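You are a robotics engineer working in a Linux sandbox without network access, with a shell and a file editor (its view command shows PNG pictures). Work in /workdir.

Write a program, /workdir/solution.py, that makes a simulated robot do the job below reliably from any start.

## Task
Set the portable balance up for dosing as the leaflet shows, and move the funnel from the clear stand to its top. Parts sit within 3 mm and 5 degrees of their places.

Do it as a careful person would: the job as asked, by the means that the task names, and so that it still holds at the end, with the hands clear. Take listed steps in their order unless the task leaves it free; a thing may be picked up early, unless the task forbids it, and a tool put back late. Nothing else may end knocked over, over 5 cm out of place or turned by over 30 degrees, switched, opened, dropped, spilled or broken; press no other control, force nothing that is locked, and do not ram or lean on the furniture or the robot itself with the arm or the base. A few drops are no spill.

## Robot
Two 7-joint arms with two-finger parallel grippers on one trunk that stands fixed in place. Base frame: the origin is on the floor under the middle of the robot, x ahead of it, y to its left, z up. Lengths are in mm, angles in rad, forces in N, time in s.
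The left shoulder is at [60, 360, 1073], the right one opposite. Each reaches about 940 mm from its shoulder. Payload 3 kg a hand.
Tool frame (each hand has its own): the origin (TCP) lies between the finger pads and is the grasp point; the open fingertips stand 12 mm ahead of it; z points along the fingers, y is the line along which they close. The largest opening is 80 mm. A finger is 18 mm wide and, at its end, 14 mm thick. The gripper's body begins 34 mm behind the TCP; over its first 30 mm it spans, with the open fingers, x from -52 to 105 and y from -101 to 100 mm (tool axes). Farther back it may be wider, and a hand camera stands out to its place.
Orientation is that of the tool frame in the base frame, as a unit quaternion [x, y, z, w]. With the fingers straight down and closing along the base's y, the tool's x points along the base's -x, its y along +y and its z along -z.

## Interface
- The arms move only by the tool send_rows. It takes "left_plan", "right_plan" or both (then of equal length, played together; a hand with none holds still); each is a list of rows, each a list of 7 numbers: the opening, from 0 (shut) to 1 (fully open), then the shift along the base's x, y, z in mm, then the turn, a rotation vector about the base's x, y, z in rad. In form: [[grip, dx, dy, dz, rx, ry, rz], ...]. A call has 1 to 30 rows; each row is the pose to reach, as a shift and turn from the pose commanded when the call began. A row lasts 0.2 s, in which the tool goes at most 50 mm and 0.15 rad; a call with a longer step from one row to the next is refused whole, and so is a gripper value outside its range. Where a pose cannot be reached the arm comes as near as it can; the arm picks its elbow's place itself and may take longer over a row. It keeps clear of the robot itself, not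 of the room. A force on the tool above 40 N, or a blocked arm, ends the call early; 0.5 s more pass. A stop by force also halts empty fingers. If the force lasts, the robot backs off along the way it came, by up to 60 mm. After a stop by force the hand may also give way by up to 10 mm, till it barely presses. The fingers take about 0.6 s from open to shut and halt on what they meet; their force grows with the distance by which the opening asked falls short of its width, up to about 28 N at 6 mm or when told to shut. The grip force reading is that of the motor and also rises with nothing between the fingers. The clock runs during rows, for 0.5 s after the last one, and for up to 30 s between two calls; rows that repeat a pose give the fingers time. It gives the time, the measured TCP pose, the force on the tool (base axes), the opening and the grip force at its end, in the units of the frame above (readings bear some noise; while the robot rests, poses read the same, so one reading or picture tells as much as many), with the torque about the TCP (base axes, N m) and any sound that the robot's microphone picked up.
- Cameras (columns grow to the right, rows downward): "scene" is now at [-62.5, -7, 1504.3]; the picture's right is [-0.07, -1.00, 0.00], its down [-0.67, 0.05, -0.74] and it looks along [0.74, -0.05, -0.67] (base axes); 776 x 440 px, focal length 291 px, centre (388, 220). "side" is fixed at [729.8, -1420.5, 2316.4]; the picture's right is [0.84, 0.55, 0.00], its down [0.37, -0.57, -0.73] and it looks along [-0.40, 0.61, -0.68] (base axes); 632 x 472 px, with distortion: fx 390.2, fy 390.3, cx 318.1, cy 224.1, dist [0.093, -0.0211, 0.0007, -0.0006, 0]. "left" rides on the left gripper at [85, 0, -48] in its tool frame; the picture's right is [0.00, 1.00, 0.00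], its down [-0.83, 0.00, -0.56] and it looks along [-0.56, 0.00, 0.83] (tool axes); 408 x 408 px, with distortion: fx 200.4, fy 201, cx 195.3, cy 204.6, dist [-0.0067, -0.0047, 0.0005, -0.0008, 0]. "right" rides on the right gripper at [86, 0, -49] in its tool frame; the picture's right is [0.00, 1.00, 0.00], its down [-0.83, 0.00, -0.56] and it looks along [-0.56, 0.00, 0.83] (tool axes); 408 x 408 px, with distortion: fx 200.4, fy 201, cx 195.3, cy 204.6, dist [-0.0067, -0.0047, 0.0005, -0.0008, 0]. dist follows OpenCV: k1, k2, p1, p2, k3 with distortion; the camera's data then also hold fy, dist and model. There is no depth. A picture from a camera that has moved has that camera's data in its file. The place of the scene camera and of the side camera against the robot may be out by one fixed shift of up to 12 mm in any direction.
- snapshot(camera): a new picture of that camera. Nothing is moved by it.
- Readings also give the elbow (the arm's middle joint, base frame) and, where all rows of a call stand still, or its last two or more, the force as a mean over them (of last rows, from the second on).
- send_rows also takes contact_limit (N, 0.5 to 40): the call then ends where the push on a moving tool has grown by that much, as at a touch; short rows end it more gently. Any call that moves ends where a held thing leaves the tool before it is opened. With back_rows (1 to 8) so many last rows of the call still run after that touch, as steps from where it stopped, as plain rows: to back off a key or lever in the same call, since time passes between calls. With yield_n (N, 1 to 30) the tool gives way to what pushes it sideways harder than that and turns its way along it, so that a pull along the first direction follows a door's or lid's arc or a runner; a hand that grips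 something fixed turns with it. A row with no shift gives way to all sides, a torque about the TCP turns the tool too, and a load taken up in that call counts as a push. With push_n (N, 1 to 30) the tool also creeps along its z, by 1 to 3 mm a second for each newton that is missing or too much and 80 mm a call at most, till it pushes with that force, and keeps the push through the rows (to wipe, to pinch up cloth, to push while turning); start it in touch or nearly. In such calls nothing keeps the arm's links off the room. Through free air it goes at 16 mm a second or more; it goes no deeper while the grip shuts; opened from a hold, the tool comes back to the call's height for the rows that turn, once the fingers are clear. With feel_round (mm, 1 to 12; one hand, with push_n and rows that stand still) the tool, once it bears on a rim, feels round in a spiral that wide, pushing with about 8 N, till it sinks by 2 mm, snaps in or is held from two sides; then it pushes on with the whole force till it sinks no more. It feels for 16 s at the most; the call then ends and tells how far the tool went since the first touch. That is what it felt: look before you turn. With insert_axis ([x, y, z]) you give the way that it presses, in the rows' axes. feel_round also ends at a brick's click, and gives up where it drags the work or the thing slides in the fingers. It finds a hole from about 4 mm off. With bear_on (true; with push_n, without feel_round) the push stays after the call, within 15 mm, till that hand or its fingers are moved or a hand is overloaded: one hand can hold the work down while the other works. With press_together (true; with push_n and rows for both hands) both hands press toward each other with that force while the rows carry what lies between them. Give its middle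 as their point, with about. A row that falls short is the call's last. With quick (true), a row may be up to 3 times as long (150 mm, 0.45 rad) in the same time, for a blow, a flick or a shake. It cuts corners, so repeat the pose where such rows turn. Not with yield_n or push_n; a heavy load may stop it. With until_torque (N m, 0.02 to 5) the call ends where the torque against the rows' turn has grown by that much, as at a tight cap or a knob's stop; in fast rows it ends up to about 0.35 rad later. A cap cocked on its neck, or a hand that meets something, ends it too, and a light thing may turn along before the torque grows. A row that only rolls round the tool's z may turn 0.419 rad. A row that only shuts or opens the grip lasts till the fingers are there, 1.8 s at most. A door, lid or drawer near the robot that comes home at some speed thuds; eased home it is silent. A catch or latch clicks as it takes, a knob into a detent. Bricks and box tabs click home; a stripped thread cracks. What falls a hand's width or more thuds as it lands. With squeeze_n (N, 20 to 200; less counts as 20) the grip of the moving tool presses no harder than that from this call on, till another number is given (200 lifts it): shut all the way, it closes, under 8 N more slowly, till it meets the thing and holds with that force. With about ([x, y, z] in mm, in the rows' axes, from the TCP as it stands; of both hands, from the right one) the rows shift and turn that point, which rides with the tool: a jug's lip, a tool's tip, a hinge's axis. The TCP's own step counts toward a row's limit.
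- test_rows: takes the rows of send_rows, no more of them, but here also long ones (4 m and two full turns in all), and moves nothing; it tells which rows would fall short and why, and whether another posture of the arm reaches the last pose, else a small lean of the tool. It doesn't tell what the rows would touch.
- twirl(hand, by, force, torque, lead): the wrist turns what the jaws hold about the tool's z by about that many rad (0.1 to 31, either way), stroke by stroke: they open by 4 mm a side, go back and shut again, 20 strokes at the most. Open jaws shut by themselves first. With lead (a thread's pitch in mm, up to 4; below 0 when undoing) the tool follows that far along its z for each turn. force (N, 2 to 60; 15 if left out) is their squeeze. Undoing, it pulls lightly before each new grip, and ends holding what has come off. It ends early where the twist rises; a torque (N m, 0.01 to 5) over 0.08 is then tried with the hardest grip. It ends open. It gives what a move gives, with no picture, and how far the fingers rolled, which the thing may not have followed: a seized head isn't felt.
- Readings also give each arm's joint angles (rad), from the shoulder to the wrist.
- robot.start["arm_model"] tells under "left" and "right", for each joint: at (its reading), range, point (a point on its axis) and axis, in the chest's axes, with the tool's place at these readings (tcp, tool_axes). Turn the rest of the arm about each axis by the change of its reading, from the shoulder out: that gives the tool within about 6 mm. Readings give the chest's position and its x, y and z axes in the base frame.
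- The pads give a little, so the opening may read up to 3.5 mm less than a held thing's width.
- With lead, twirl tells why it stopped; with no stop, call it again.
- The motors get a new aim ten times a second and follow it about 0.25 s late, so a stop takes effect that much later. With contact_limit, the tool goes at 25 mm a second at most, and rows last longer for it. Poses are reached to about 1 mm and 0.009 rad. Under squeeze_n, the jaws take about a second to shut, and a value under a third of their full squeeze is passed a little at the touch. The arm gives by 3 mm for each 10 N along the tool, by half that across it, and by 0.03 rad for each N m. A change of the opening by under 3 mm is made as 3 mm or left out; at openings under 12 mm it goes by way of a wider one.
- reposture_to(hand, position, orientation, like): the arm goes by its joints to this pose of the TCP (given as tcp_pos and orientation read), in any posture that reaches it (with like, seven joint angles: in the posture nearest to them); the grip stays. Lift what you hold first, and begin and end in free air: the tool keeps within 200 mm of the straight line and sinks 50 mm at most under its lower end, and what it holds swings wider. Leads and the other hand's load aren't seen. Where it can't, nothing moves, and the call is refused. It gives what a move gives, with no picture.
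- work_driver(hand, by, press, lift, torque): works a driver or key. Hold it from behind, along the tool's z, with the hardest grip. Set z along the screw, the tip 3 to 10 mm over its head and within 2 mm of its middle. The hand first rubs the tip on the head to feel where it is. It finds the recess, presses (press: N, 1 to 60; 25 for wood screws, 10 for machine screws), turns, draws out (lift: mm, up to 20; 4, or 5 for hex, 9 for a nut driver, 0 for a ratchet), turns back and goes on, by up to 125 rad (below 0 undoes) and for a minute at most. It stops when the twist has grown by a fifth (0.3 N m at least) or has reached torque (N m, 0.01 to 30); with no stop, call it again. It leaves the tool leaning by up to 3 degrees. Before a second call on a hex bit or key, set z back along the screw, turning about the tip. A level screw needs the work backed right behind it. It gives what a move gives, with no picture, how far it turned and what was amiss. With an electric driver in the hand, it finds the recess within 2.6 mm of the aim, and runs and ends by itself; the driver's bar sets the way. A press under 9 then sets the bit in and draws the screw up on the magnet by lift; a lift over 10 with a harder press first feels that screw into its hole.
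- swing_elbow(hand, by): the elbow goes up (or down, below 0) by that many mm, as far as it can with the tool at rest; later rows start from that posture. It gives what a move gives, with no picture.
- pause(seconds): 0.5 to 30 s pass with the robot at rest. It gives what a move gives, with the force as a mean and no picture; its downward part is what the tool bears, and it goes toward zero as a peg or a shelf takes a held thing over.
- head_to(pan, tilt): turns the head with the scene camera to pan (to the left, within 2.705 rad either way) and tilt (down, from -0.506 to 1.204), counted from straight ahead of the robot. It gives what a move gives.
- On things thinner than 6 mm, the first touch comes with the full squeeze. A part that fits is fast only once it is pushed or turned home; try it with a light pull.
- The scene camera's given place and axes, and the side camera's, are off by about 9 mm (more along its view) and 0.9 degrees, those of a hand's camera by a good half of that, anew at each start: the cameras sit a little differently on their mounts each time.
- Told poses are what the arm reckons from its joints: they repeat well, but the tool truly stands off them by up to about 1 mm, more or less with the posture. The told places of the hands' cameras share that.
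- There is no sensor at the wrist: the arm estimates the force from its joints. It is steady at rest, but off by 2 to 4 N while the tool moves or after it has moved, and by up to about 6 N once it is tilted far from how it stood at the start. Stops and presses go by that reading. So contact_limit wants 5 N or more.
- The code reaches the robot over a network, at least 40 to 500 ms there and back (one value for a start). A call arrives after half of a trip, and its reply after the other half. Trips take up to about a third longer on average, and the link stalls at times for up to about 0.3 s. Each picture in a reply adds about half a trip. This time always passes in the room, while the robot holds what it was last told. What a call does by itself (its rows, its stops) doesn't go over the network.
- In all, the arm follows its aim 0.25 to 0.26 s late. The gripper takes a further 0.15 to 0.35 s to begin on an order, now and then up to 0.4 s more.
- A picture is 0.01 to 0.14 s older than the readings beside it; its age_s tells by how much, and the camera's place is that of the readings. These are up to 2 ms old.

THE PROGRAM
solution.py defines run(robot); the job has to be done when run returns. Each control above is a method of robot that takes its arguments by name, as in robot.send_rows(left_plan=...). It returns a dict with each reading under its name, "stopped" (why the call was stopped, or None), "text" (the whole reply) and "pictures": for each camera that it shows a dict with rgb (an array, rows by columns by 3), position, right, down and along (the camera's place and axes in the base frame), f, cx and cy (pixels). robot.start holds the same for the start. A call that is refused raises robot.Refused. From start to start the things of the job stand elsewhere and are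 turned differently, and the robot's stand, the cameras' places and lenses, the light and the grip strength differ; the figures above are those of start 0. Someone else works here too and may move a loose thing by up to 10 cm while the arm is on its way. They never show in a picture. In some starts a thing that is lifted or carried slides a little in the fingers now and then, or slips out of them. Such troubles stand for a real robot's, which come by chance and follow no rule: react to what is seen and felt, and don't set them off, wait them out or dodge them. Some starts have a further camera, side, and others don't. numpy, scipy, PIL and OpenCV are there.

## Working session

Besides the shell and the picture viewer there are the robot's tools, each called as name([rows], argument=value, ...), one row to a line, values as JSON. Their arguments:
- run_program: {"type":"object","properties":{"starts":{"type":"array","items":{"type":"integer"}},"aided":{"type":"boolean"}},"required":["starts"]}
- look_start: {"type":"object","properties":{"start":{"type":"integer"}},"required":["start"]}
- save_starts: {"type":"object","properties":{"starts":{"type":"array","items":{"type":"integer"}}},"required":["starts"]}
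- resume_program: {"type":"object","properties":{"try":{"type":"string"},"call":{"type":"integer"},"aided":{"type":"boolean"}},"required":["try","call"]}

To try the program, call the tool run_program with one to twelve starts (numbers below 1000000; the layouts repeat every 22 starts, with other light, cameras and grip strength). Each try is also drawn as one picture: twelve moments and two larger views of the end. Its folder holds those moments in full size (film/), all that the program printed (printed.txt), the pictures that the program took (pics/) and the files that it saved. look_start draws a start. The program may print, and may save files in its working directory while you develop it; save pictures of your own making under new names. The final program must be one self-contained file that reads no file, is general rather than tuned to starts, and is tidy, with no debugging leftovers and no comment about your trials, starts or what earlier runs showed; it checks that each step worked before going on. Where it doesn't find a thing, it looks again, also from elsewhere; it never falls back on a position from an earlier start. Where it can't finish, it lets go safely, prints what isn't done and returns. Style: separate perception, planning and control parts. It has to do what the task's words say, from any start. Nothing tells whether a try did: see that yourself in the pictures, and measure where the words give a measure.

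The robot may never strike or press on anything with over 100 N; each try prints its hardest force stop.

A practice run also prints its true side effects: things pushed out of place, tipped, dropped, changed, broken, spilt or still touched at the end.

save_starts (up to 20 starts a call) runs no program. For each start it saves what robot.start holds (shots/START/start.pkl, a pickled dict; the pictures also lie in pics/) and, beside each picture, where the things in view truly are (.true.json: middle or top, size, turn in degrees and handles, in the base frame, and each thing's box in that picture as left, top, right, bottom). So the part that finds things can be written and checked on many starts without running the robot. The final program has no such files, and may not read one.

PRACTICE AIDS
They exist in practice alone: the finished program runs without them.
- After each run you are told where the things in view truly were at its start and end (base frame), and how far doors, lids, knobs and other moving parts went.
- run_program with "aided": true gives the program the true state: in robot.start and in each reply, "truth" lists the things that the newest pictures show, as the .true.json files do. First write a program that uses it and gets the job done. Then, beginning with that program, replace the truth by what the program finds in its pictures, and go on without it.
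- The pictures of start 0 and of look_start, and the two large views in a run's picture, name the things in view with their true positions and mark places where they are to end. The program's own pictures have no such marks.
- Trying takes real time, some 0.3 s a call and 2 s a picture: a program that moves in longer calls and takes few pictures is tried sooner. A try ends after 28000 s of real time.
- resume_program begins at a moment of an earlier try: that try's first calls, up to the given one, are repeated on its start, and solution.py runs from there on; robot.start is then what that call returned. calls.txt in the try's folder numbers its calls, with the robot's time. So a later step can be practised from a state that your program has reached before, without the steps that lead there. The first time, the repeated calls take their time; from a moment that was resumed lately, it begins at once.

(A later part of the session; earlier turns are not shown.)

```bash
cd /workdir; cat > truth.py <<'EOF'
import json,glob,pickle
def truth(s):
    out={}
    for f in sorted(glob.glob(f'shots/{s}/pics/*.true.json')):
        for t in json.load(open(f))['things']:
            out[(t['name'],tuple(t['centre']))]=t
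    return list(out.values())
if __name__=='__main__':
    for s in range(22):
        st=pickle.load(open(f'shots/{s}/start.pkl','rb'))
        print('== start',s,list(st['pictures']),st['left_tcp_pos'],st['right_tcp_pos'],st['chest position'],st['head pan, tilt'], st['pictures']['scene']['f'], st['pictures']['left']['f'])
        for t in sorted(truth(s),key=lambda t:t['name']):
            print('   ',t['name'],t['centre'],t['size'],t['yaw'],t['foot_top_z'], t.get('handles',''))
EOF
python3 truth.py
```

```text
== start 0 ['scene', 'right', 'left', 'side'] [492.3, 236.4, 1051.3] [526.0, -272.4, 1023.0] [-0.0, -0.2, 1072.9] [-0.07, 0.738] 291.2 200.4
    black funnel cup [843.0, -267.0, 810.0] [48.0, 48.0, 42.0] -74.0 [789.0, 831.0] 
    black vial pan [618.0, -160.0, 738.0] [56.0, 56.0, 26.0] -79.0 [725.0, 751.0] 
    clear stand [853.0, -301.0, 767.0] [144.0, 76.0, 84.0] -74.0 [725.0, 809.0] 
    dosing vial [679.0, -326.0, 753.0] [25.0, 25.0, 57.0] -109.0 [725.0, 782.0] 
    glass pane [722.0, 281.0, 782.0] [106.0, 3.0, 98.0] -3.0 [733.0, 831.0] 
    glass pane [720.0, 241.0, 782.0] [106.0, 3.0, 98.0] -3.0 [733.0, 831.0] 
    glass pane [718.0, 201.0, 782.0] [106.0, 3.0, 98.0] -3.0 [733.0, 831.0] 
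    glass pane [716.0, 161.0, 782.0] [106.0, 3.0, 98.0] -3.0 [733.0, 831.0] 
    pane rack [719.0, 221.0, 739.0] [168.0, 84.0, 28.0] -93.0 [725.0, 753.0] 
    portable balance [780.0, -50.0, 798.0] [152.0, 212.0, 146.0] -90.0 [725.0, 871.0] 
    powder funnel [862.0, -334.0, 795.0] [56.0, 56.0, 92.0] -74.0 [749.0, 841.0] 
    shield lid [864.0, 125.0, 740.0] [136.0, 136.0, 30.0] -85.0 [725.0, 755.0] 
== start 1 ['scene', 'right', 'left', 'side'] [573.6, 222.2, 984.3] [538.2, -266.5, 982.1] [-0.3, 0.0, 1072.9] [0.044, 0.756] 321.8 200.4
    black funnel cup [870.0, -246.0, 810.0] [48.0, 48.0, 42.0] -120.0 [789.0, 831.0] 
    black vial pan [615.0, -124.0, 738.0] [56.0, 56.0, 26.0] -93.0 [725.0, 751.0] 
    clear stand [852.0, -277.0, 767.0] [144.0, 76.0, 84.0] -120.0 [725.0, 809.0] 
    dosing vial [635.0, -288.0, 753.0] [25.0, 25.0, 57.0] -89.0 [725.0, 782.0] 
    glass pane [684.0, 237.0, 782.0] [106.0, 3.0, 98.0] 15.0 [733.0, 831.0] 
    glass pane [695.0, 199.0, 782.0] [106.0, 3.0, 98.0] 15.0 [733.0, 831.0] 
    glass pane [705.0, 160.0, 782.0] [106.0, 3.0, 98.0] 15.0 [733.0, 831.0] 
    glass pane [716.0, 122.0, 782.0] [106.0, 3.0, 98.0] 15.0 [733.0, 831.0] 
    pane rack [700.0, 180.0, 739.0] [168.0, 84.0, 28.0] -75.0 [725.0, 753.0] 
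    portable balance [780.0, -50.0, 798.0] [152.0, 212.0, 146.0] -90.0 [725.0, 871.0] 
    powder funnel [835.0, -306.0, 795.0] [56.0, 56.0, 92.0] -120.0 [749.0, 841.0] 
    shield lid [879.0, 203.0, 740.0] [136.0, 136.0, 30.0] -91.0 [725.0, 755.0] 
== start 2 ['scene', 'right', 'left', 'side'] [619.6, 253.1, 1009.3] [578.9, -246.2, 1035.7] [0.0, -0.1, 1073.0] [-0.056, 0.717] 298.4 200.4
    black funnel cup [842.0, -305.0, 810.0] [48.0, 48.0, 42.0] -71.0 [789.0, 831.0] 
    black vial pan [733.0, -240.0, 738.0] [56.0, 56.0, 26.0] -108.0 [725.0, 751.0] 
    clear stand [854.0, -339.0, 767.0] [144.0, 76.0, 84.0] -71.0 [725.0, 809.0] 
    dosing vial [735.0, -334.0, 753.0] [25.0, 25.0, 57.0] -81.0 [725.0, 782.0] 
    glass pane [737.0, 205.0, 782.0] [106.0, 3.0, 98.0] -14.0 [733.0, 831.0] 
    glass pane [728.0, 167.0, 782.0] [106.0, 3.0, 98.0] -14.0 [733.0, 831.0] 
    glass pane [719.0, 128.0, 782.0] [106.0, 3.0, 98.0] -14.0 [733.0, 831.0] 
    glass pane [709.0, 89.0, 782.0] [106.0, 3.0, 98.0] -14.0 [733.0, 831.0] 
    pane rack [723.0, 147.0, 739.0] [168.0, 84.0, 28.0] -104.0 [725.0, 753.0] 
    portable balance [780.0, -50.0, 798.0] [152.0, 212.0, 146.0] -90.0 [725.0, 871.0] 
    powder funnel [865.0, -371.0, 795.0] [56.0, 56.0, 92.0] -71.0 [749.0, 841.0] 
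    shield lid [909.0, 225.0, 740.0] [136.0, 136.0, 30.0] -84.0 [725.0, 755.0] 
== start 3 ['scene', 'right', 'left', 'side'] [596.4, 292.0, 1078.1] [561.5, -284.1, 1004.2] [0.1, 0.1, 1073.0] [-0.028, 0.756] 342.0 200.4
    black funnel cup [858.0, -306.0, 810.0] [48.0, 48.0, 42.0] -122.0 [789.0, 831.0] 
    black vial pan [716.0, -259.0, 738.0] [56.0, 56.0, 26.0] -91.0 [725.0, 751.0] 
    clear stand [839.0, -337.0, 767.0] [144.0, 76.0, 84.0] -122.0 [725.0, 809.0] 
    dosing vial [661.0, -342.0, 753.0] [25.0, 25.0, 57.0] -124.0 [725.0, 782.0] 
    glass pane [626.0, 237.0, 782.0] [106.0, 3.0, 98.0] 5.0 [733.0, 831.0] 
    glass pane [629.0, 197.0, 782.0] [106.0, 3.0, 98.0] 5.0 [733.0, 831.0] 
    glass pane [633.0, 157.0, 782.0] [106.0, 3.0, 98.0] 5.0 [733.0, 831.0] 
    glass pane [636.0, 117.0, 782.0] [106.0, 3.0, 98.0] 5.0 [733.0, 831.0] 
    pane rack [631.0, 177.0, 739.0] [168.0, 84.0, 28.0] -85.0 [725.0, 753.0] 
    portable balance [780.0, -50.0, 798.0] [152.0, 212.0, 146.0] -90.0 [725.0, 871.0] 
    powder funnel [821.0, -366.0, 795.0] [56.0, 56.0, 92.0] -122.0 [749.0, 841.0] 
    shield lid [834.0, 223.0, 740.0] [136.0, 136.0, 30.0] -53.0 [725.0, 755.0] 
== start 4 ['scene', 'right', 'left', 'side'] [579.3, 288.7, 987.2] [556.8, -263.1, 1054.4] [0.1, -0.1, 1073.2] [0.038, 0.74] 327.1 200.4
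    black funnel cup [849.0, -259.0, 810.0] [48.0, 48.0, 42.0] -95.0 [789.0, 831.0] 
    black vial pan [746.0, -252.0, 738.0] [56.0, 56.0, 26.0] -114.0 [725.0, 751.0] 
    clear stand [846.0, -295.0, 767.0] [144.0, 76.0, 84.0] -95.0 [725.0, 809.0] 
    dosing vial [664.0, -289.0, 753.0] [25.0, 25.0, 57.0] -85.0 [725.0, 782.0] 
    glass pane [668.0, 269.0, 782.0] [106.0, 3.0, 98.0] -1.0 [733.0, 831.0] 
    glass pane [667.0, 229.0, 782.0] [106.0, 3.0, 98.0] -1.0 [733.0, 831.0] 
    glass pane [666.0, 189.0, 782.0] [106.0, 3.0, 98.0] -1.0 [733.0, 831.0] 
    glass pane [666.0, 149.0, 782.0] [106.0, 3.0, 98.0] -1.0 [733.0, 831.0] 
    pane rack [667.0, 209.0, 739.0] [168.0, 84.0, 28.0] -91.0 [725.0, 753.0] 
    portable balance [780.0, -50.0, 798.0] [152.0, 212.0, 146.0] -90.0 [725.0, 871.0] 
    powder funnel [843.0, -329.0, 795.0] [56.0, 56.0, 92.0] -95.0 [749.0, 841.0] 
    shield lid [839.0, 243.0, 740.0] [136.0, 136.0, 30.0] -109.0 [725.0, 755.0] 
== start 5 ['scene', 'right', 'left', 'side'] [470.8, 251.4, 1023.4] [570.4, -232.8, 1083.8] [0.1, 0.1, 1073.0] [-0.03, 0.735] 263.3 200.4
    black funnel cup [827.0, -277.0, 810.0] [48.0, 48.0, 42.0] -61.0 [789.0, 831.0] 
    black vial pan [681.0, -188.0, 738.0] [56.0, 56.0, 26.0] -100.0 [725.0, 751.0] 
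    clear stand [845.0, -308.0, 767.0] [144.0, 76.0, 84.0] -61.0 [725.0, 809.0] 
    dosing vial [614.0, -249.0, 753.0] [25.0, 25.0, 57.0] -99.0 [725.0, 782.0] 
    glass pane [684.0, 205.0, 782.0] [106.0, 3.0, 98.0] -22.0 [733.0, 831.0] 
    glass pane [669.0, 168.0, 782.0] [106.0, 3.0, 98.0] -22.0 [733.0, 831.0] 
    glass pane [654.0, 131.0, 782.0] [106.0, 3.0, 98.0] -22.0 [733.0, 831.0] 
    glass pane [638.0, 94.0, 782.0] [106.0, 3.0, 98.0] -22.0 [733.0, 831.0] 
    pane rack [661.0, 150.0, 739.0] [168.0, 84.0, 28.0] -112.0 [725.0, 753.0] 
    portable balance [780.0, -50.0, 798.0] [152.0, 212.0, 146.0] -90.0 [725.0, 871.0] 
    powder funnel [861.0, -338.0, 795.0] [56.0, 56.0, 92.0] -61.0 [749.0, 841.0] 
    shield lid [892.0, 211.0, 740.0] [136.0, 136.0, 30.0] -116.0 [725.0, 755.0] 
== start 6 ['scene', 'right', 'left', 'side'] [562.0, 328.2, 983.7] [569.7, -142.8, 1034.6] [-0.2, -0.1, 1073.0] [-0.007, 0.754] 299.8 200.4
    black funnel cup [901.0, -205.0, 810.0] [48.0, 48.0, 42.0] -128.0 [789.0, 831.0] 
    black vial pan [667.0, -184.0, 738.0] [56.0, 56.0, 26.0] -92.0 [725.0, 751.0] 
    clear stand [879.0, -233.0, 767.0] [144.0, 76.0, 84.0] -128.0 [725.0, 809.0] 
    dosing vial [810.0, -372.0, 753.0] [25.0, 25.0, 57.0] -79.0 [725.0, 782.0] 
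    glass pane [668.0, 310.0, 782.0] [106.0, 3.0, 98.0] 22.0 [733.0, 831.0] 
    glass pane [683.0, 273.0, 782.0] [106.0, 3.0, 98.0] 22.0 [733.0, 831.0] 
    glass pane [698.0, 236.0, 782.0] [106.0, 3.0, 98.0] 22.0 [733.0, 831.0] 
    glass pane [713.0, 199.0, 782.0] [106.0, 3.0, 98.0] 22.0 [733.0, 831.0] 
    pane rack [691.0, 254.0, 739.0] [168.0, 84.0, 28.0] -68.0 [725.0, 753.0] 
    portable balance [780.0, -50.0, 798.0] [152.0, 212.0, 146.0] -90.0 [725.0, 871.0] 
    powder funnel [858.0, -260.0, 795.0] [56.0, 56.0, 92.0] -128.0 [749.0, 841.0] 
    shield lid [899.0, 240.0, 740.0] [136.0, 136.0, 30.0] -81.0 [725.0, 755.0] 
== start 7 ['scene', 'right', 'left', 'side'] [513.8, 241.7, 1060.5] [616.7, -285.4, 1006.9] [-0.2, 0.2, 1073.0] [-0.033, 0.73] 305.3 200.4
    black funnel cup [894.0, -194.0, 810.0] [48.0, 48.0, 42.0] -77.0 [789.0, 831.0] 
    black vial pan [626.0, -115.0, 738.0] [56.0, 56.0, 26.0] -91.0 [725.0, 751.0] 
    clear stand [902.0, -229.0, 767.0] [144.0, 76.0, 84.0] -77.0 [725.0, 809.0] 
    dosing vial [713.0, -205.0, 753.0] [25.0, 25.0, 57.0] -98.0 [725.0, 782.0] 
    glass pane [630.0, 196.0, 782.0] [106.0, 3.0, 98.0] 1.0 [733.0, 831.0] 
    glass pane [630.0, 156.0, 782.0] [106.0, 3.0, 98.0] 1.0 [733.0, 831.0] 
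    glass pane [631.0, 116.0, 782.0] [106.0, 3.0, 98.0] 1.0 [733.0, 831.0] 
    glass pane [631.0, 76.0, 782.0] [106.0, 3.0, 98.0] 1.0 [733.0, 831.0] 
    pane rack [631.0, 136.0, 739.0] [168.0, 84.0, 28.0] -89.0 [725.0, 753.0] 
    portable balance [780.0, -50.0, 798.0] [152.0, 212.0, 146.0] -90.0 [725.0, 871.0] 
    powder funnel [909.0, -263.0, 795.0] [56.0, 56.0, 92.0] -77.0 [749.0, 841.0] 
    shield lid [816.0, 132.0, 740.0] [136.0, 136.0, 30.0] -89.0 [725.0, 755.0] 
== start 8 ['scene', 'right', 'left', 'side'] [642.9, 198.4, 1078.0] [451.3, -733.5, 993.7] [0.1, 0.1, 1073.0] [-0.049, 0.745] 361.5 200.4
    black funnel cup [811.0, -316.0, 810.0] [48.0, 48.0, 42.0] -99.0 [789.0, 831.0] 
    black vial pan [848.0, -216.0, 738.0] [56.0, 56.0, 26.0] -114.0 [725.0, 751.0] 
    dosing vial [622.0, -266.0, 753.0] [25.0, 25.0, 57.0] -67.0 [725.0, 782.0] 
    glass pane [642.0, 247.0, 782.0] [106.0, 3.0, 98.0] 32.0 [733.0, 831.0] 
    glass pane [663.0, 213.0, 782.0] [106.0, 3.0, 98.0] 32.0 [733.0, 831.0] 
    glass pane [684.0, 179.0, 782.0] [106.0, 3.0, 98.0] 32.0 [733.0, 831.0] 
    glass pane [706.0, 145.0, 782.0] [106.0, 3.0, 98.0] 32.0 [733.0, 831.0] 
    pane rack [674.0, 196.0, 739.0] [168.0, 84.0, 28.0] -58.0 [725.0, 753.0] 
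    portable balance [780.0, -50.0, 798.0] [152.0, 212.0, 146.0] -90.0 [725.0, 871.0] 
    powder funnel [801.0, -385.0, 795.0] [56.0, 56.0, 92.0] -99.0 [749.0, 841.0] 
    shield lid [926.0, 174.0, 740.0] [136.0, 136.0, 30.0] -100.0 [725.0, 755.0] 
== start 9 ['scene', 'right', 'left', 'side'] [499.2, 254.5, 1001.6] [620.4, -271.5, 1015.1] [-0.0, -0.1, 1073.0] [-0.068, 0.752] 306.6 200.4
    black funnel cup [809.0, -237.0, 810.0] [48.0, 48.0, 42.0] -89.0 [789.0, 831.0] 
    black vial pan [632.0, -221.0, 738.0] [56.0, 56.0, 26.0] -64.0 [725.0, 751.0] 
    clear stand [809.0, -273.0, 767.0] [144.0, 76.0, 84.0] -89.0 [725.0, 809.0] 
    dosing vial [825.0, -381.0, 753.0] [25.0, 25.0, 57.0] -70.0 [725.0, 782.0] 
    glass pane [676.0, 224.0, 782.0] [106.0, 3.0, 98.0] -6.0 [733.0, 831.0] 
    glass pane [672.0, 184.0, 782.0] [106.0, 3.0, 98.0] -6.0 [733.0, 831.0] 
    glass pane [668.0, 144.0, 782.0] [106.0, 3.0, 98.0] -6.0 [733.0, 831.0] 
    glass pane [664.0, 105.0, 782.0] [106.0, 3.0, 98.0] -6.0 [733.0, 831.0] 
    pane rack [670.0, 164.0, 739.0] [168.0, 84.0, 28.0] -96.0 [725.0, 753.0] 
    portable balance [780.0, -50.0, 798.0] [152.0, 212.0, 146.0] -90.0 [725.0, 871.0] 
    powder funnel [810.0, -307.0, 795.0] [56.0, 56.0, 92.0] -89.0 [749.0, 841.0] 
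    shield lid [897.0, 212.0, 740.0] [136.0, 136.0, 30.0] -86.0 [725.0, 755.0] 
== start 10 ['scene', 'right', 'left', 'side'] [564.8, 203.9, 1033.5] [628.1, -221.4, 998.3] [-0.0, 0.0, 1072.9] [-0.038, 0.735] 348.4 200.4
    black funnel cup [868.0, -253.0, 810.0] [48.0, 48.0, 42.0] -97.0 [789.0, 831.0] 
    black vial pan [636.0, -226.0, 738.0] [56.0, 56.0, 26.0] -53.0 [725.0, 751.0] 
    clear stand [864.0, -289.0, 767.0] [144.0, 76.0, 84.0] -97.0 [725.0, 809.0] 
    dosing vial [742.0, -205.0, 753.0] [25.0, 25.0, 57.0] -100.0 [725.0, 782.0] 
    glass pane [666.0, 251.0, 782.0] [106.0, 3.0, 98.0] 9.0 [733.0, 831.0] 
    glass pane [672.0, 211.0, 782.0] [106.0, 3.0, 98.0] 9.0 [733.0, 831.0] 
    glass pane [678.0, 172.0, 782.0] [106.0, 3.0, 98.0] 9.0 [733.0, 831.0] 
    glass pane [685.0, 132.0, 782.0] [106.0, 3.0, 98.0] 9.0 [733.0, 831.0] 
    pane rack [675.0, 191.0, 739.0] [168.0, 84.0, 28.0] -81.0 [725.0, 753.0] 
    portable balance [780.0, -50.0, 798.0] [152.0, 212.0, 146.0] -90.0 [725.0, 871.0] 
    powder funnel [860.0, -323.0, 795.0] [56.0, 56.0, 92.0] -97.0 [749.0, 841.0] 
    shield lid [885.0, 179.0, 740.0] [136.0, 136.0, 30.0] -84.0 [725.0, 755.0] 
== start 11 ['scene', 'right', 'left', 'side'] [573.0, 215.0, 984.9] [521.4, -162.7, 994.8] [-0.1, 0.0, 1073.2] [-0.073, 0.735] 273.5 200.4
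    black funnel cup [904.0, -285.0, 810.0] [48.0, 48.0, 42.0] -126.0 [789.0, 831.0] 
    black vial pan [713.0, -202.0, 738.0] [56.0, 56.0, 26.0] -65.0 [725.0, 751.0] 
    dosing vial [713.0, -341.0, 753.0] [25.0, 25.0, 57.0] -100.0 [725.0, 782.0] 
    glass pane [699.0, 241.0, 782.0] [106.0, 3.0, 98.0] 2.0 [733.0, 831.0] 
    glass pane [700.0, 201.0, 782.0] [106.0, 3.0, 98.0] 2.0 [733.0, 831.0] 
    glass pane [702.0, 161.0, 782.0] [106.0, 3.0, 98.0] 2.0 [733.0, 831.0] 
    glass pane [704.0, 121.0, 782.0] [106.0, 3.0, 98.0] 2.0 [733.0, 831.0] 
    pane rack [701.0, 181.0, 739.0] [168.0, 84.0, 28.0] -88.0 [725.0, 753.0] 
    portable balance [780.0, -50.0, 798.0] [152.0, 212.0, 146.0] -90.0 [725.0, 871.0] 
    powder funnel [863.0, -342.0, 795.0] [56.0, 56.0, 92.0] -126.0 [749.0, 841.0] 
    shield lid [930.0, 207.0, 740.0] [136.0, 136.0, 30.0] -85.0 [725.0, 755.0] 
== start 12 ['scene', 'right', 'left', 'side'] [539.2, 249.1, 1035.6] [550.5, -259.1, 1082.1] [0.0, -0.0, 1072.9] [-0.122, 0.761] 263.0 200.4
    black funnel cup [841.0, -247.0, 810.0] [48.0, 48.0, 42.0] -99.0 [789.0, 831.0] 
    black vial pan [710.0, -261.0, 738.0] [56.0, 56.0, 26.0] -117.0 [725.0, 751.0] 
    clear stand [835.0, -282.0, 767.0] [144.0, 76.0, 84.0] -99.0 [725.0, 809.0] 
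    dosing vial [730.0, -357.0, 753.0] [25.0, 25.0, 57.0] -127.0 [725.0, 782.0] 
    glass pane [668.0, 215.0, 782.0] [106.0, 3.0, 98.0] 34.0 [733.0, 831.0] 
    glass pane [690.0, 181.0, 782.0] [106.0, 3.0, 98.0] 34.0 [733.0, 831.0] 
    glass pane [713.0, 148.0, 782.0] [106.0, 3.0, 98.0] 34.0 [733.0, 831.0] 
    glass pane [735.0, 115.0, 782.0] [106.0, 3.0, 98.0] 34.0 [733.0, 831.0] 
    pane rack [701.0, 165.0, 739.0] [168.0, 84.0, 28.0] -56.0 [725.0, 753.0] 
    powder funnel [830.0, -316.0, 795.0] [56.0, 56.0, 92.0] -99.0 [749.0, 841.0] 
    shield lid [885.0, 212.0, 740.0] [136.0, 136.0, 30.0] -73.0 [725.0, 755.0] 
== start 13 ['scene', 'right', 'left', 'side'] [621.3, 277.0, 1088.7] [633.7, -189.5, 1079.5] [-0.1, -0.0, 1073.0] [0.056, 0.766] 348.0 200.4
    black funnel cup [875.0, -281.0, 810.0] [48.0, 48.0, 42.0] -108.0 [789.0, 831.0] 
    black vial pan [614.0, -212.0, 738.0] [56.0, 56.0, 26.0] -86.0 [725.0, 751.0] 
    clear stand [864.0, -316.0, 767.0] [144.0, 76.0, 84.0] -108.0 [725.0, 809.0] 
    dosing vial [752.0, -325.0, 753.0] [25.0, 25.0, 57.0] -95.0 [725.0, 782.0] 
    glass pane [679.0, 280.0, 782.0] [106.0, 3.0, 98.0] 4.0 [733.0, 831.0] 
    glass pane [682.0, 240.0, 782.0] [106.0, 3.0, 98.0] 4.0 [733.0, 831.0] 
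    glass pane [685.0, 200.0, 782.0] [106.0, 3.0, 98.0] 4.0 [733.0, 831.0] 
    glass pane [688.0, 161.0, 782.0] [106.0, 3.0, 98.0] 4.0 [733.0, 831.0] 
    pane rack [684.0, 220.0, 739.0] [168.0, 84.0, 28.0] -86.0 [725.0, 753.0] 
    portable balance [780.0, -50.0, 798.0] [152.0, 212.0, 146.0] -90.0 [725.0, 871.0] 
    powder funnel [853.0, -348.0, 795.0] [56.0, 56.0, 92.0] -108.0 [749.0, 841.0] 
    shield lid [869.0, 219.0, 740.0] [136.0, 136.0, 30.0] -73.0 [725.0, 755.0] 
== start 14 ['scene', 'right', 'left', 'side'] [621.0, 277.3, 1011.6] [654.4, -215.7, 1087.8] [-0.0, 0.2, 1073.0] [-0.012, 0.75] 345.4 200.4
    black funnel cup [822.0, -272.0, 810.0] [48.0, 48.0, 42.0] -97.0 [789.0, 831.0] 
    black vial pan [638.0, -193.0, 738.0] [56.0, 56.0, 26.0] -80.0 [725.0, 751.0] 
    clear stand [817.0, -307.0, 767.0] [144.0, 76.0, 84.0] -97.0 [725.0, 809.0] 
    dosing vial [728.0, -256.0, 753.0] [25.0, 25.0, 57.0] -78.0 [725.0, 782.0] 
    glass pane [713.0, 247.0, 782.0] [106.0, 3.0, 98.0] -27.0 [733.0, 831.0] 
    glass pane [695.0, 212.0, 782.0] [106.0, 3.0, 98.0] -27.0 [733.0, 831.0] 
    glass pane [677.0, 176.0, 782.0] [106.0, 3.0, 98.0] -27.0 [733.0, 831.0] 
    glass pane [659.0, 140.0, 782.0] [106.0, 3.0, 98.0] -27.0 [733.0, 831.0] 
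    pane rack [686.0, 194.0, 739.0] [168.0, 84.0, 28.0] -117.0 [725.0, 753.0] 
    portable balance [780.0, -50.0, 798.0] [152.0, 212.0, 146.0] -90.0 [725.0, 871.0] 
    powder funnel [813.0, -341.0, 795.0] [56.0, 56.0, 92.0] -97.0 [749.0, 841.0] 
    shield lid [905.0, 189.0, 740.0] [136.0, 136.0, 30.0] -114.0 [725.0, 755.0] 
== start 15 ['scene', 'right', 'left', 'side'] [618.2, 288.6, 1070.6] [536.6, -211.9, 1090.6] [0.1, 0.2, 1073.1] [-0.051, 0.757] 337.4 200.4
    black funnel cup [873.0, -220.0, 810.0] [48.0, 48.0, 42.0] -130.0 [789.0, 831.0] 
    black vial pan [633.0, -206.0, 738.0] [56.0, 56.0, 26.0] -72.0 [725.0, 751.0] 
    dosing vial [687.0, -352.0, 753.0] [25.0, 25.0, 57.0] -88.0 [725.0, 782.0] 
    glass pane [625.0, 227.0, 782.0] [106.0, 3.0, 98.0] 34.0 [733.0, 831.0] 
    glass pane [647.0, 193.0, 782.0] [106.0, 3.0, 98.0] 34.0 [733.0, 831.0] 
    glass pane [669.0, 160.0, 782.0] [106.0, 3.0, 98.0] 34.0 [733.0, 831.0] 
    glass pane [691.0, 127.0, 782.0] [106.0, 3.0, 98.0] 34.0 [733.0, 831.0] 
    pane rack [658.0, 177.0, 739.0] [168.0, 84.0, 28.0] -56.0 [725.0, 753.0] 
    powder funnel [828.0, -273.0, 795.0] [56.0, 56.0, 92.0] -130.0 [749.0, 841.0] 
    shield lid [903.0, 233.0, 740.0] [136.0, 136.0, 30.0] -95.0 [725.0, 755.0] 
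== start 16 ['scene', 'right', 'left', 'side'] [657.6, 204.1, 1002.4] [519.8, -242.6, 1057.4] [0.0, 0.0, 1072.9] [-0.058, 0.738] 344.0 200.4
    black funnel cup [834.0, -261.0, 810.0] [48.0, 48.0, 42.0] -69.0 [789.0, 831.0] 
    black vial pan [629.0, -176.0, 738.0] [56.0, 56.0, 26.0] -97.0 [725.0, 751.0] 
    clear stand [846.0, -295.0, 767.0] [144.0, 76.0, 84.0] -69.0 [725.0, 809.0] 
    dosing vial [620.0, -261.0, 753.0] [25.0, 25.0, 57.0] -90.0 [725.0, 782.0] 
    glass pane [678.0, 197.0, 782.0] [106.0, 3.0, 98.0] -24.0 [733.0, 831.0] 
    glass pane [661.0, 160.0, 782.0] [106.0, 3.0, 98.0] -24.0 [733.0, 831.0] 
    glass pane [645.0, 124.0, 782.0] [106.0, 3.0, 98.0] -24.0 [733.0, 831.0] 
    glass pane [629.0, 87.0, 782.0] [106.0, 3.0, 98.0] -24.0 [733.0, 831.0] 
    pane rack [653.0, 142.0, 739.0] [168.0, 84.0, 28.0] -114.0 [725.0, 753.0] 
    portable balance [780.0, -50.0, 798.0] [152.0, 212.0, 146.0] -90.0 [725.0, 871.0] 
    powder funnel [858.0, -327.0, 795.0] [56.0, 56.0, 92.0] -69.0 [749.0, 841.0] 
    shield lid [821.0, 170.0, 740.0] [136.0, 136.0, 30.0] -94.0 [725.0, 755.0] 
== start 17 ['scene', 'right', 'left', 'side'] [501.6, 176.7, 997.5] [594.8, -197.1, 1043.0] [-0.0, -0.1, 1073.0] [0.014, 0.757] 308.4 200.4
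    black funnel cup [858.0, -241.0, 810.0] [48.0, 48.0, 42.0] -100.0 [789.0, 831.0] 
    black vial pan [712.0, -220.0, 738.0] [56.0, 56.0, 26.0] -103.0 [725.0, 751.0] 
    clear stand [852.0, -276.0, 767.0] [144.0, 76.0, 84.0] -100.0 [725.0, 809.0] 
    dosing vial [633.0, -251.0, 753.0] [25.0, 25.0, 57.0] -116.0 [725.0, 782.0] 
    glass pane [677.0, 191.0, 782.0] [106.0, 3.0, 98.0] 7.0 [733.0, 831.0] 
    glass pane [683.0, 152.0, 782.0] [106.0, 3.0, 98.0] 7.0 [733.0, 831.0] 
    glass pane [688.0, 112.0, 782.0] [106.0, 3.0, 98.0] 7.0 [733.0, 831.0] 
    glass pane [693.0, 72.0, 782.0] [106.0, 3.0, 98.0] 7.0 [733.0, 831.0] 
    pane rack [685.0, 132.0, 739.0] [168.0, 84.0, 28.0] -83.0 [725.0, 753.0] 
    portable balance [780.0, -50.0, 798.0] [152.0, 212.0, 146.0] -90.0 [725.0, 871.0] 
    powder funnel [846.0, -310.0, 795.0] [56.0, 56.0, 92.0] -100.0 [749.0, 841.0] 
    shield lid [907.0, 208.0, 740.0] [136.0, 136.0, 30.0] -104.0 [725.0, 755.0] 
== start 18 ['scene', 'right', 'left', 'side'] [525.3, 176.6, 1049.0] [492.1, -243.1, 1034.2] [0.0, -0.0, 1073.0] [-0.038, 0.75] 302.5 200.4
    black funnel cup [841.0, -254.0, 810.0] [48.0, 48.0, 42.0] -110.0 [789.0, 831.0] 
    black vial pan [712.0, -219.0, 738.0] [56.0, 56.0, 26.0] -120.0 [725.0, 751.0] 
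    clear stand [829.0, -287.0, 767.0] [144.0, 76.0, 84.0] -110.0 [725.0, 809.0] 
    dosing vial [689.0, -374.0, 753.0] [25.0, 25.0, 57.0] -126.0 [725.0, 782.0] 
    glass pane [699.0, 234.0, 782.0] [106.0, 3.0, 98.0] -23.0 [733.0, 831.0] 
    glass pane [684.0, 197.0, 782.0] [106.0, 3.0, 98.0] -23.0 [733.0, 831.0] 
    glass pane [668.0, 160.0, 782.0] [106.0, 3.0, 98.0] -23.0 [733.0, 831.0] 
    glass pane [652.0, 124.0, 782.0] [106.0, 3.0, 98.0] -23.0 [733.0, 831.0] 
    pane rack [676.0, 179.0, 739.0] [168.0, 84.0, 28.0] -113.0 [725.0, 753.0] 
    powder funnel [817.0, -319.0, 795.0] [56.0, 56.0, 92.0] -110.0 [749.0, 841.0] 
    shield lid [914.0, 205.0, 740.0] [136.0, 136.0, 30.0] -119.0 [725.0, 755.0] 
== start 19 ['scene', 'right', 'left', 'side'] [643.6, 219.7, 1079.2] [613.2, -327.0, 1091.4] [0.1, 0.2, 1073.0] [0.01, 0.75] 347.3 200.4
    black funnel cup [856.0, -309.0, 810.0] [48.0, 48.0, 42.0] -83.0 [789.0, 831.0] 
    black vial pan [710.0, -194.0, 738.0] [56.0, 56.0, 26.0] -67.0 [725.0, 751.0] 
    clear stand [861.0, -345.0, 767.0] [144.0, 76.0, 84.0] -83.0 [725.0, 809.0] 
    dosing vial [617.0, -331.0, 753.0] [25.0, 25.0, 57.0] -103.0 [725.0, 782.0] 
    glass pane [694.0, 207.0, 782.0] [106.0, 3.0, 98.0] 13.0 [733.0, 831.0] 
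    glass pane [704.0, 168.0, 782.0] [106.0, 3.0, 98.0] 13.0 [733.0, 831.0] 
    glass pane [713.0, 129.0, 782.0] [106.0, 3.0, 98.0] 13.0 [733.0, 831.0] 
    glass pane [722.0, 90.0, 782.0] [106.0, 3.0, 98.0] 13.0 [733.0, 831.0] 
    pane rack [708.0, 148.0, 739.0] [168.0, 84.0, 28.0] -77.0 [725.0, 753.0] 
    portable balance [780.0, -50.0, 798.0] [152.0, 212.0, 146.0] -90.0 [725.0, 871.0] 
    powder funnel [865.0, -379.0, 795.0] [56.0, 56.0, 92.0] -83.0 [749.0, 841.0] 
    shield lid [888.0, 242.0, 740.0] [136.0, 136.0, 30.0] -105.0 [725.0, 755.0] 
== start 20 ['scene', 'right', 'left', 'side'] [500.1, 154.2, 1083.0] [508.2, -259.2, 1046.9] [0.1, 0.1, 1073.0] [-0.134, 0.754] 292.5 200.4
    black funnel cup [945.0, -205.0, 810.0] [48.0, 48.0, 42.0] -126.0 [789.0, 831.0] 
    black vial pan [757.0, -271.0, 738.0] [56.0, 56.0, 26.0] -88.0 [725.0, 751.0] 
    dosing vial [776.0, -332.0, 753.0] [25.0, 25.0, 57.0] -115.0 [725.0, 782.0] 
    glass pane [649.0, 215.0, 782.0] [106.0, 3.0, 98.0] -4.0 [733.0, 831.0] 
    glass pane [646.0, 175.0, 782.0] [106.0, 3.0, 98.0] -4.0 [733.0, 831.0] 
    glass pane [643.0, 135.0, 782.0] [106.0, 3.0, 98.0] -4.0 [733.0, 831.0] 
    glass pane [641.0, 95.0, 782.0] [106.0, 3.0, 98.0] -4.0 [733.0, 831.0] 
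    pane rack [645.0, 155.0, 739.0] [168.0, 84.0, 28.0] -94.0 [725.0, 753.0] 
    powder funnel [903.0, -262.0, 795.0] [56.0, 56.0, 92.0] -126.0 [749.0, 841.0] 
    shield lid [801.0, 125.0, 740.0] [136.0, 136.0, 30.0] -86.0 [725.0, 755.0] 
== start 21 ['scene', 'right', 'left', 'side'] [542.4, 339.5, 1050.6] [517.6, -208.2, 1027.1] [0.2, -0.0, 1072.9] [-0.021, 0.766] 272.2 200.4
    black funnel cup [822.0, -199.0, 810.0] [48.0, 48.0, 42.0] -94.0 [789.0, 831.0] 
    black vial pan [607.0, -105.0, 738.0] [56.0, 56.0, 26.0] -106.0 [725.0, 751.0] 
    clear stand [819.0, -235.0, 767.0] [144.0, 76.0, 84.0] -94.0 [725.0, 809.0] 
    dosing vial [604.0, -284.0, 753.0] [25.0, 25.0, 57.0] -95.0 [725.0, 782.0] 
    glass pane [691.0, 292.0, 782.0] [106.0, 3.0, 98.0] 15.0 [733.0, 831.0] 
    glass pane [701.0, 253.0, 782.0] [106.0, 3.0, 98.0] 15.0 [733.0, 831.0] 
    glass pane [711.0, 214.0, 782.0] [106.0, 3.0, 98.0] 15.0 [733.0, 831.0] 
    glass pane [722.0, 176.0, 782.0] [106.0, 3.0, 98.0] 15.0 [733.0, 831.0] 
    pane rack [706.0, 234.0, 739.0] [168.0, 84.0, 28.0] -75.0 [725.0, 753.0] 
    portable balance [780.0, -50.0, 798.0] [152.0, 212.0, 146.0] -90.0 [725.0, 871.0] 
    powder funnel [817.0, -269.0, 795.0] [56.0, 56.0, 92.0] -94.0 [749.0, 841.0] 
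    shield lid [932.0, 215.0, 740.0] [136.0, 136.0, 30.0] -99.0 [725.0, 755.0] 
```

```bash
cd /workdir; mkdir -p v; python3 -c "
from PIL import Image
ims=[Image.open(f'shots/{s}/pics/000_scene.png').crop((200,80,580,300)).resize((570,330),Image.LANCZOS) for s in range(22)]
for k in range(2):
  W=Image.new('RGB',(570*3,330*4))
  for i,im in enumerate(ims[k*12:k*12+12]): W.paste(im,((i%3)*570,(i//3)*330))
  W.save(f'v/scenes{k}.png')
"
```

```text
(no output)
```

View /workdir/v/scenes0.png

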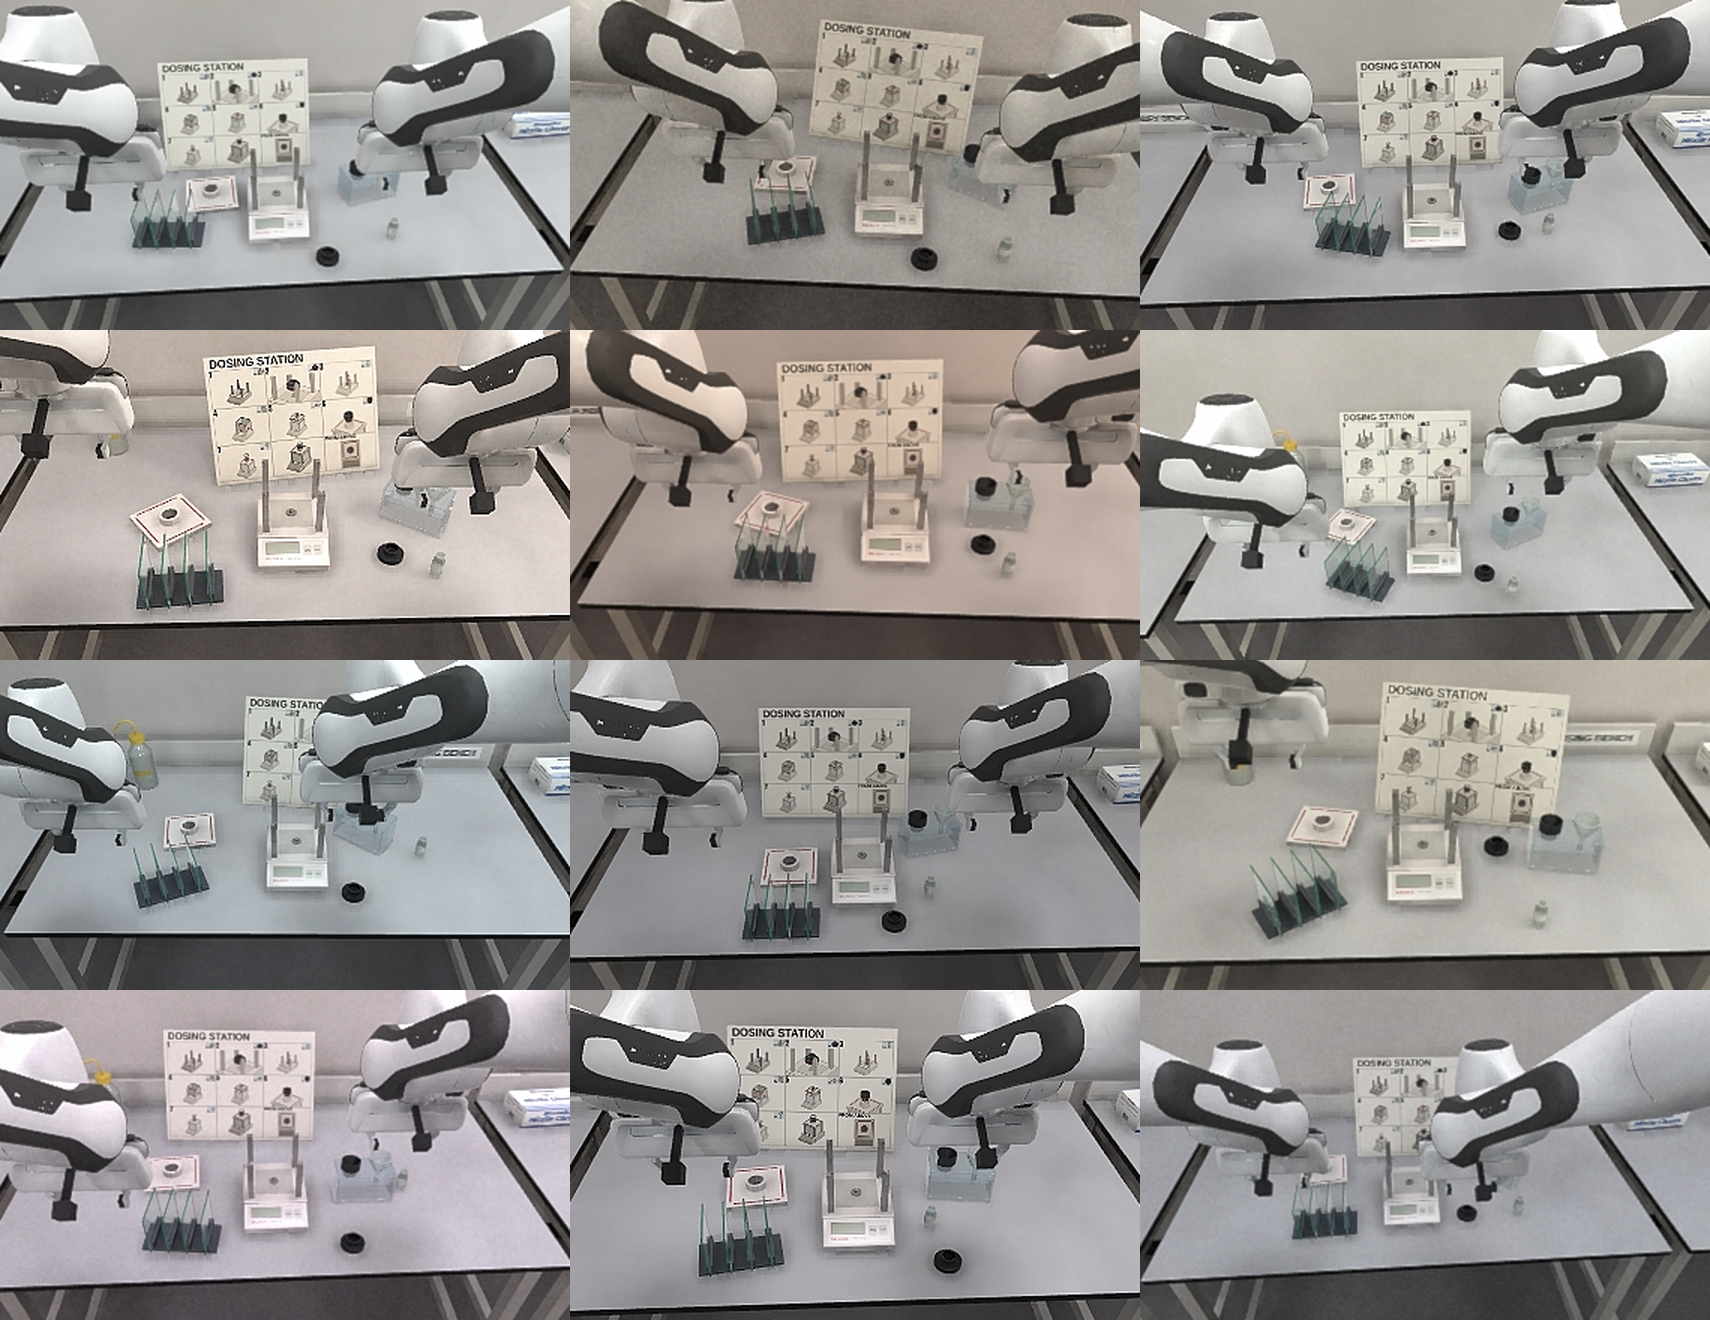

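```bash
cd /workdir; mkdir -p dev; cat > dev/lib0.py <<'EOF'
import numpy as np, cv2, pickle
from scipy.spatial.transform import Rotation as Rot
DOWN = np.diag([-1.0, 1.0, -1.0])
CAM_P = np.array([85.5, 0, -48.5]); CAM_A = np.array([-0.563, 0, 0.8265])
def rz(a): return Rot.from_euler('z', a, degrees=True).as_matrix()
def ry(a): return Rot.from_euler('y', a, degrees=True).as_matrix()
def rx(a): return Rot.from_euler('x', a, degrees=True).as_matrix()
class Arm:
    def __init__(s, robot, side):
        s.r, s.side = robot, side
        s.take(robot.start); s.grip = 1.0 if robot.start[side+'_grip_width']>78 else 0.0
    def take(s, rep):
        s.rep = rep
        s.p = np.array(rep[s.side+'_tcp_pos'], float); s.R = Rot.from_quat(rep[s.side+'_orientation']).as_matrix()
        s.f = np.array(rep[s.side+'_ft_force']); s.w = rep[s.side+'_grip_width']
    def go(s, p=None, R=None, grip=None, step=40, astep=0.13, hold=0, **kw):
        p = s.p if p is None else np.array(p, float); R = s.R if R is None else R
        if grip is not None: s.grip = grip
        while True:
            d = p - s.p; rv = Rot.from_matrix(R @ s.R.T).as_rotvec()
            n = max(1, int(np.ceil(max(np.linalg.norm(d)/step, np.linalg.norm(rv)/astep))))
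            m = min(n, 30-hold)
            rows = [[s.grip, *(d*(i+1)/n), *(rv*(i+1)/n)] for i in range(m)]
            if m == n: rows += [rows[-1]]*hold
            rep = s.r.send_rows(**{s.side+'_plan': [[float(v) for v in r] for r in rows]}, **kw)
            s.take(rep)
            if rep['stopped'] or m == n: break
        print(s.side, 'go', np.round(p,1), '->', s.p, 'f', s.f, 'w', s.w, 'stop', rep['stopped'], 't', rep['time'], list(rep['pictures']))
        return rep
    def look(s, target, dist, R):
        cam = np.array(target) - dist * (R @ CAM_A)
        s.go(cam - R @ CAM_P, R)
        return s.snap()
    def snap(s):
        return s.r.snapshot(camera=s.side)['pictures'][s.side]
EOF
cat dev/lib0.py > solution.py; cat >> solution.py <<'EOF'
def run(robot):
    L, R = Arm(robot,'left'), Arm(robot,'right')
    R.go([520,-400,1050])
    rep = L.go([600,67,1050])
    print(rep['text'])
    Rl = ry(-35) @ DOWN
    L.look([1040,67,870], 330, Rl)
    print(robot.snapshot(camera='scene')['text'])
    L.look([1040,67,900], 230, Rl)
    L.go([600,67,1100], DOWN)
EOF
```

```text
(no output)
```

run_program(starts=[0], aided=true)

```text
start 0: the program ran to its end; ended at 10 s after 8 calls; force stops 0; side effects: none; picture: runs/003_start0/film.png
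truly, at the start (base frame, mm): black vial pan middle [618.0, -160.0, 738.0], turned -79.0 degrees; dosing vial middle [679.0, -326.0, 753.0], turned -109.0 degrees; glass pane middle [722.0, 281.0, 782.0], turned -3.0 degrees; glass pane middle [720.0, 241.0, 782.0], turned -3.0 degrees; glass pane middle [718.0, 201.0, 782.0], turned -3.0 degrees; glass pane middle [716.0, 161.0, 782.0], turned -3.0 degrees; shield lid middle [864.0, 125.0, 740.0], turned -85.0 degrees; black funnel cup middle [843.0, -267.0, 810.0], turned -74.0 degrees; powder funnel middle [862.0, -334.0, 795.0], turned -74.0 degrees; pane rack middle [719.0, 221.0, 739.0], turned -93.0 degrees; clear stand middle [853.0, -301.0, 767.0], turned -74.0 degrees; portable balance middle [780.0, -50.0, 798.0], turned -90.0 degrees
truly, at the end (base frame, mm): black vial pan middle [618.0, -160.0, 738.0], turned -79.0 degrees; dosing vial middle [679.0, -326.0, 753.0], turned -109.0 degrees; glass pane middle [722.0, 281.0, 782.0], turned -3.0 degrees; glass pane middle [720.0, 241.0, 782.0], turned -3.0 degrees; glass pane middle [718.0, 201.0, 782.0], turned -3.0 degrees; glass pane middle [716.0, 161.0, 782.0], turned -3.0 degrees; shield lid middle [864.0, 125.0, 740.0], turned -85.0 degrees; black funnel cup middle [843.0, -267.0, 810.0], turned -74.0 degrees; powder funnel middle [862.0, -334.0, 795.0], turned -74.0 degrees; portable balance middle [780.0, -50.0, 798.0], turned -90.0 degrees; pane rack middle [719.0, 221.0, 739.0], turned -93.0 degrees
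right go [ 520. -400. 1050.] -> [ 519.8 -399.9 1050.1] f [-1.2  0.9 -1.6] w 80.0 stop None t 1.4 []
left go [ 600.   67. 1050.] -> [ 600.    66.6 1050.2] f [-0.5  0.   0.6] w 80.0 stop None t 3.3 []
time: 3.3
left_tcp_pos: [600.0, 66.6, 1050.2]
left_orientation: [-0.001, 1.0, 0.001, 0.0]
left_ft_force: [-0.5, 0.0, 0.6]
left_torque: [-0.09, 0.24, -0.1]
left_grip_width: 80.0
left_finger_force: 0.1
left_joint angles: [0.237, 0.227, 0.283, 1.838, -0.073, 1.089, 0.548]
left_elbow: [199.0, 303.1, 1362.9]
right_tcp_pos: [519.8, -399.7, 1050.4]
right_orientation: [0.0, 1.0, 0.0, 0.0]
right_ft_force: [-0.7, 0.9, -0.7]
right_torque: [-0.18, 0.07, -0.02]
right_grip_width: 80.0
right_finger_force: 0.1
right_joint angles: [-0.01, -0.234, -0.073, 2.386, -0.021, 0.988, -0.07]
right_elbow: [67.0, -365.9, 1398.9]
left joints allow a turn about the tool's z of: [4.712, -1.571]
chest position: [-0.1, 0.0, 1072.9]
chest axes: [[1.0, 0.0, 0.0001], [0.0, 1.0, -0.0001], [-0.0001, 0.0001, 1.0]]
head pan, tilt: [-0.07, 0.738]
left go [829.2  67.  996.2] -> [828.5  68.  997.5] f [-0.7  0.7  0.4] w 80.0 stop None t 5.1 []
taken
left go [922.7  67.  990.8] -> [915.   67.1 990.2] f [ 0.7 -0.6  0.1] w 80.0 stop None t 7.2 []
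left go [ 600.   67. 1100.] -> [ 599.5   66.3 1099.9] f [-1.   0.5  0.1] w 80.0 stop None t 10.3 []
```

```bash
cd /workdir; ls -R runs/003_start0; cat runs/003_start0/calls.txt; python3 -c "
from PIL import Image
import glob
fs=sorted(glob.glob('runs/003_start0/pics/*left.png'))[1:]
print(fs)
W=Image.new('RGB',(1000*len(fs),1000))
for i,f in enumerate(fs): W.paste(Image.open(f).rotate(180).resize((1000,1000),Image.LANCZOS),(i*1000,0))
W.save('v/a.png')"
```

```text
runs/003_start0:
calls.txt
film
film.png
pics
printed.txt
solution.py

runs/003_start0/film:
00_0s.png
01_0s.png
02_5s.png
03_5s.png
04_5s.png
05_5s.png
06_6s.png
07_6s.png
08_6s.png
09_6s.png
10_10s.png
11_10s.png

runs/003_start0/pics:
000_left.json
000_left.png
000_right.json
000_right.png
000_scene.json
000_scene.png
000_side.json
000_side.png
005_left.json
005_left.png
006_scene.json
006_scene.png
008_left.json
008_left.png
1 1.4 s send_rows
2 3.3 s send_rows
3 5.1 s send_rows
4 5.3 s snapshot
5 5.5 s snapshot
6 7.2 s send_rows
7 7.3 s snapshot
8 10.3 s send_rows
['runs/003_start0/pics/005_left.png', 'runs/003_start0/pics/008_left.png']
```

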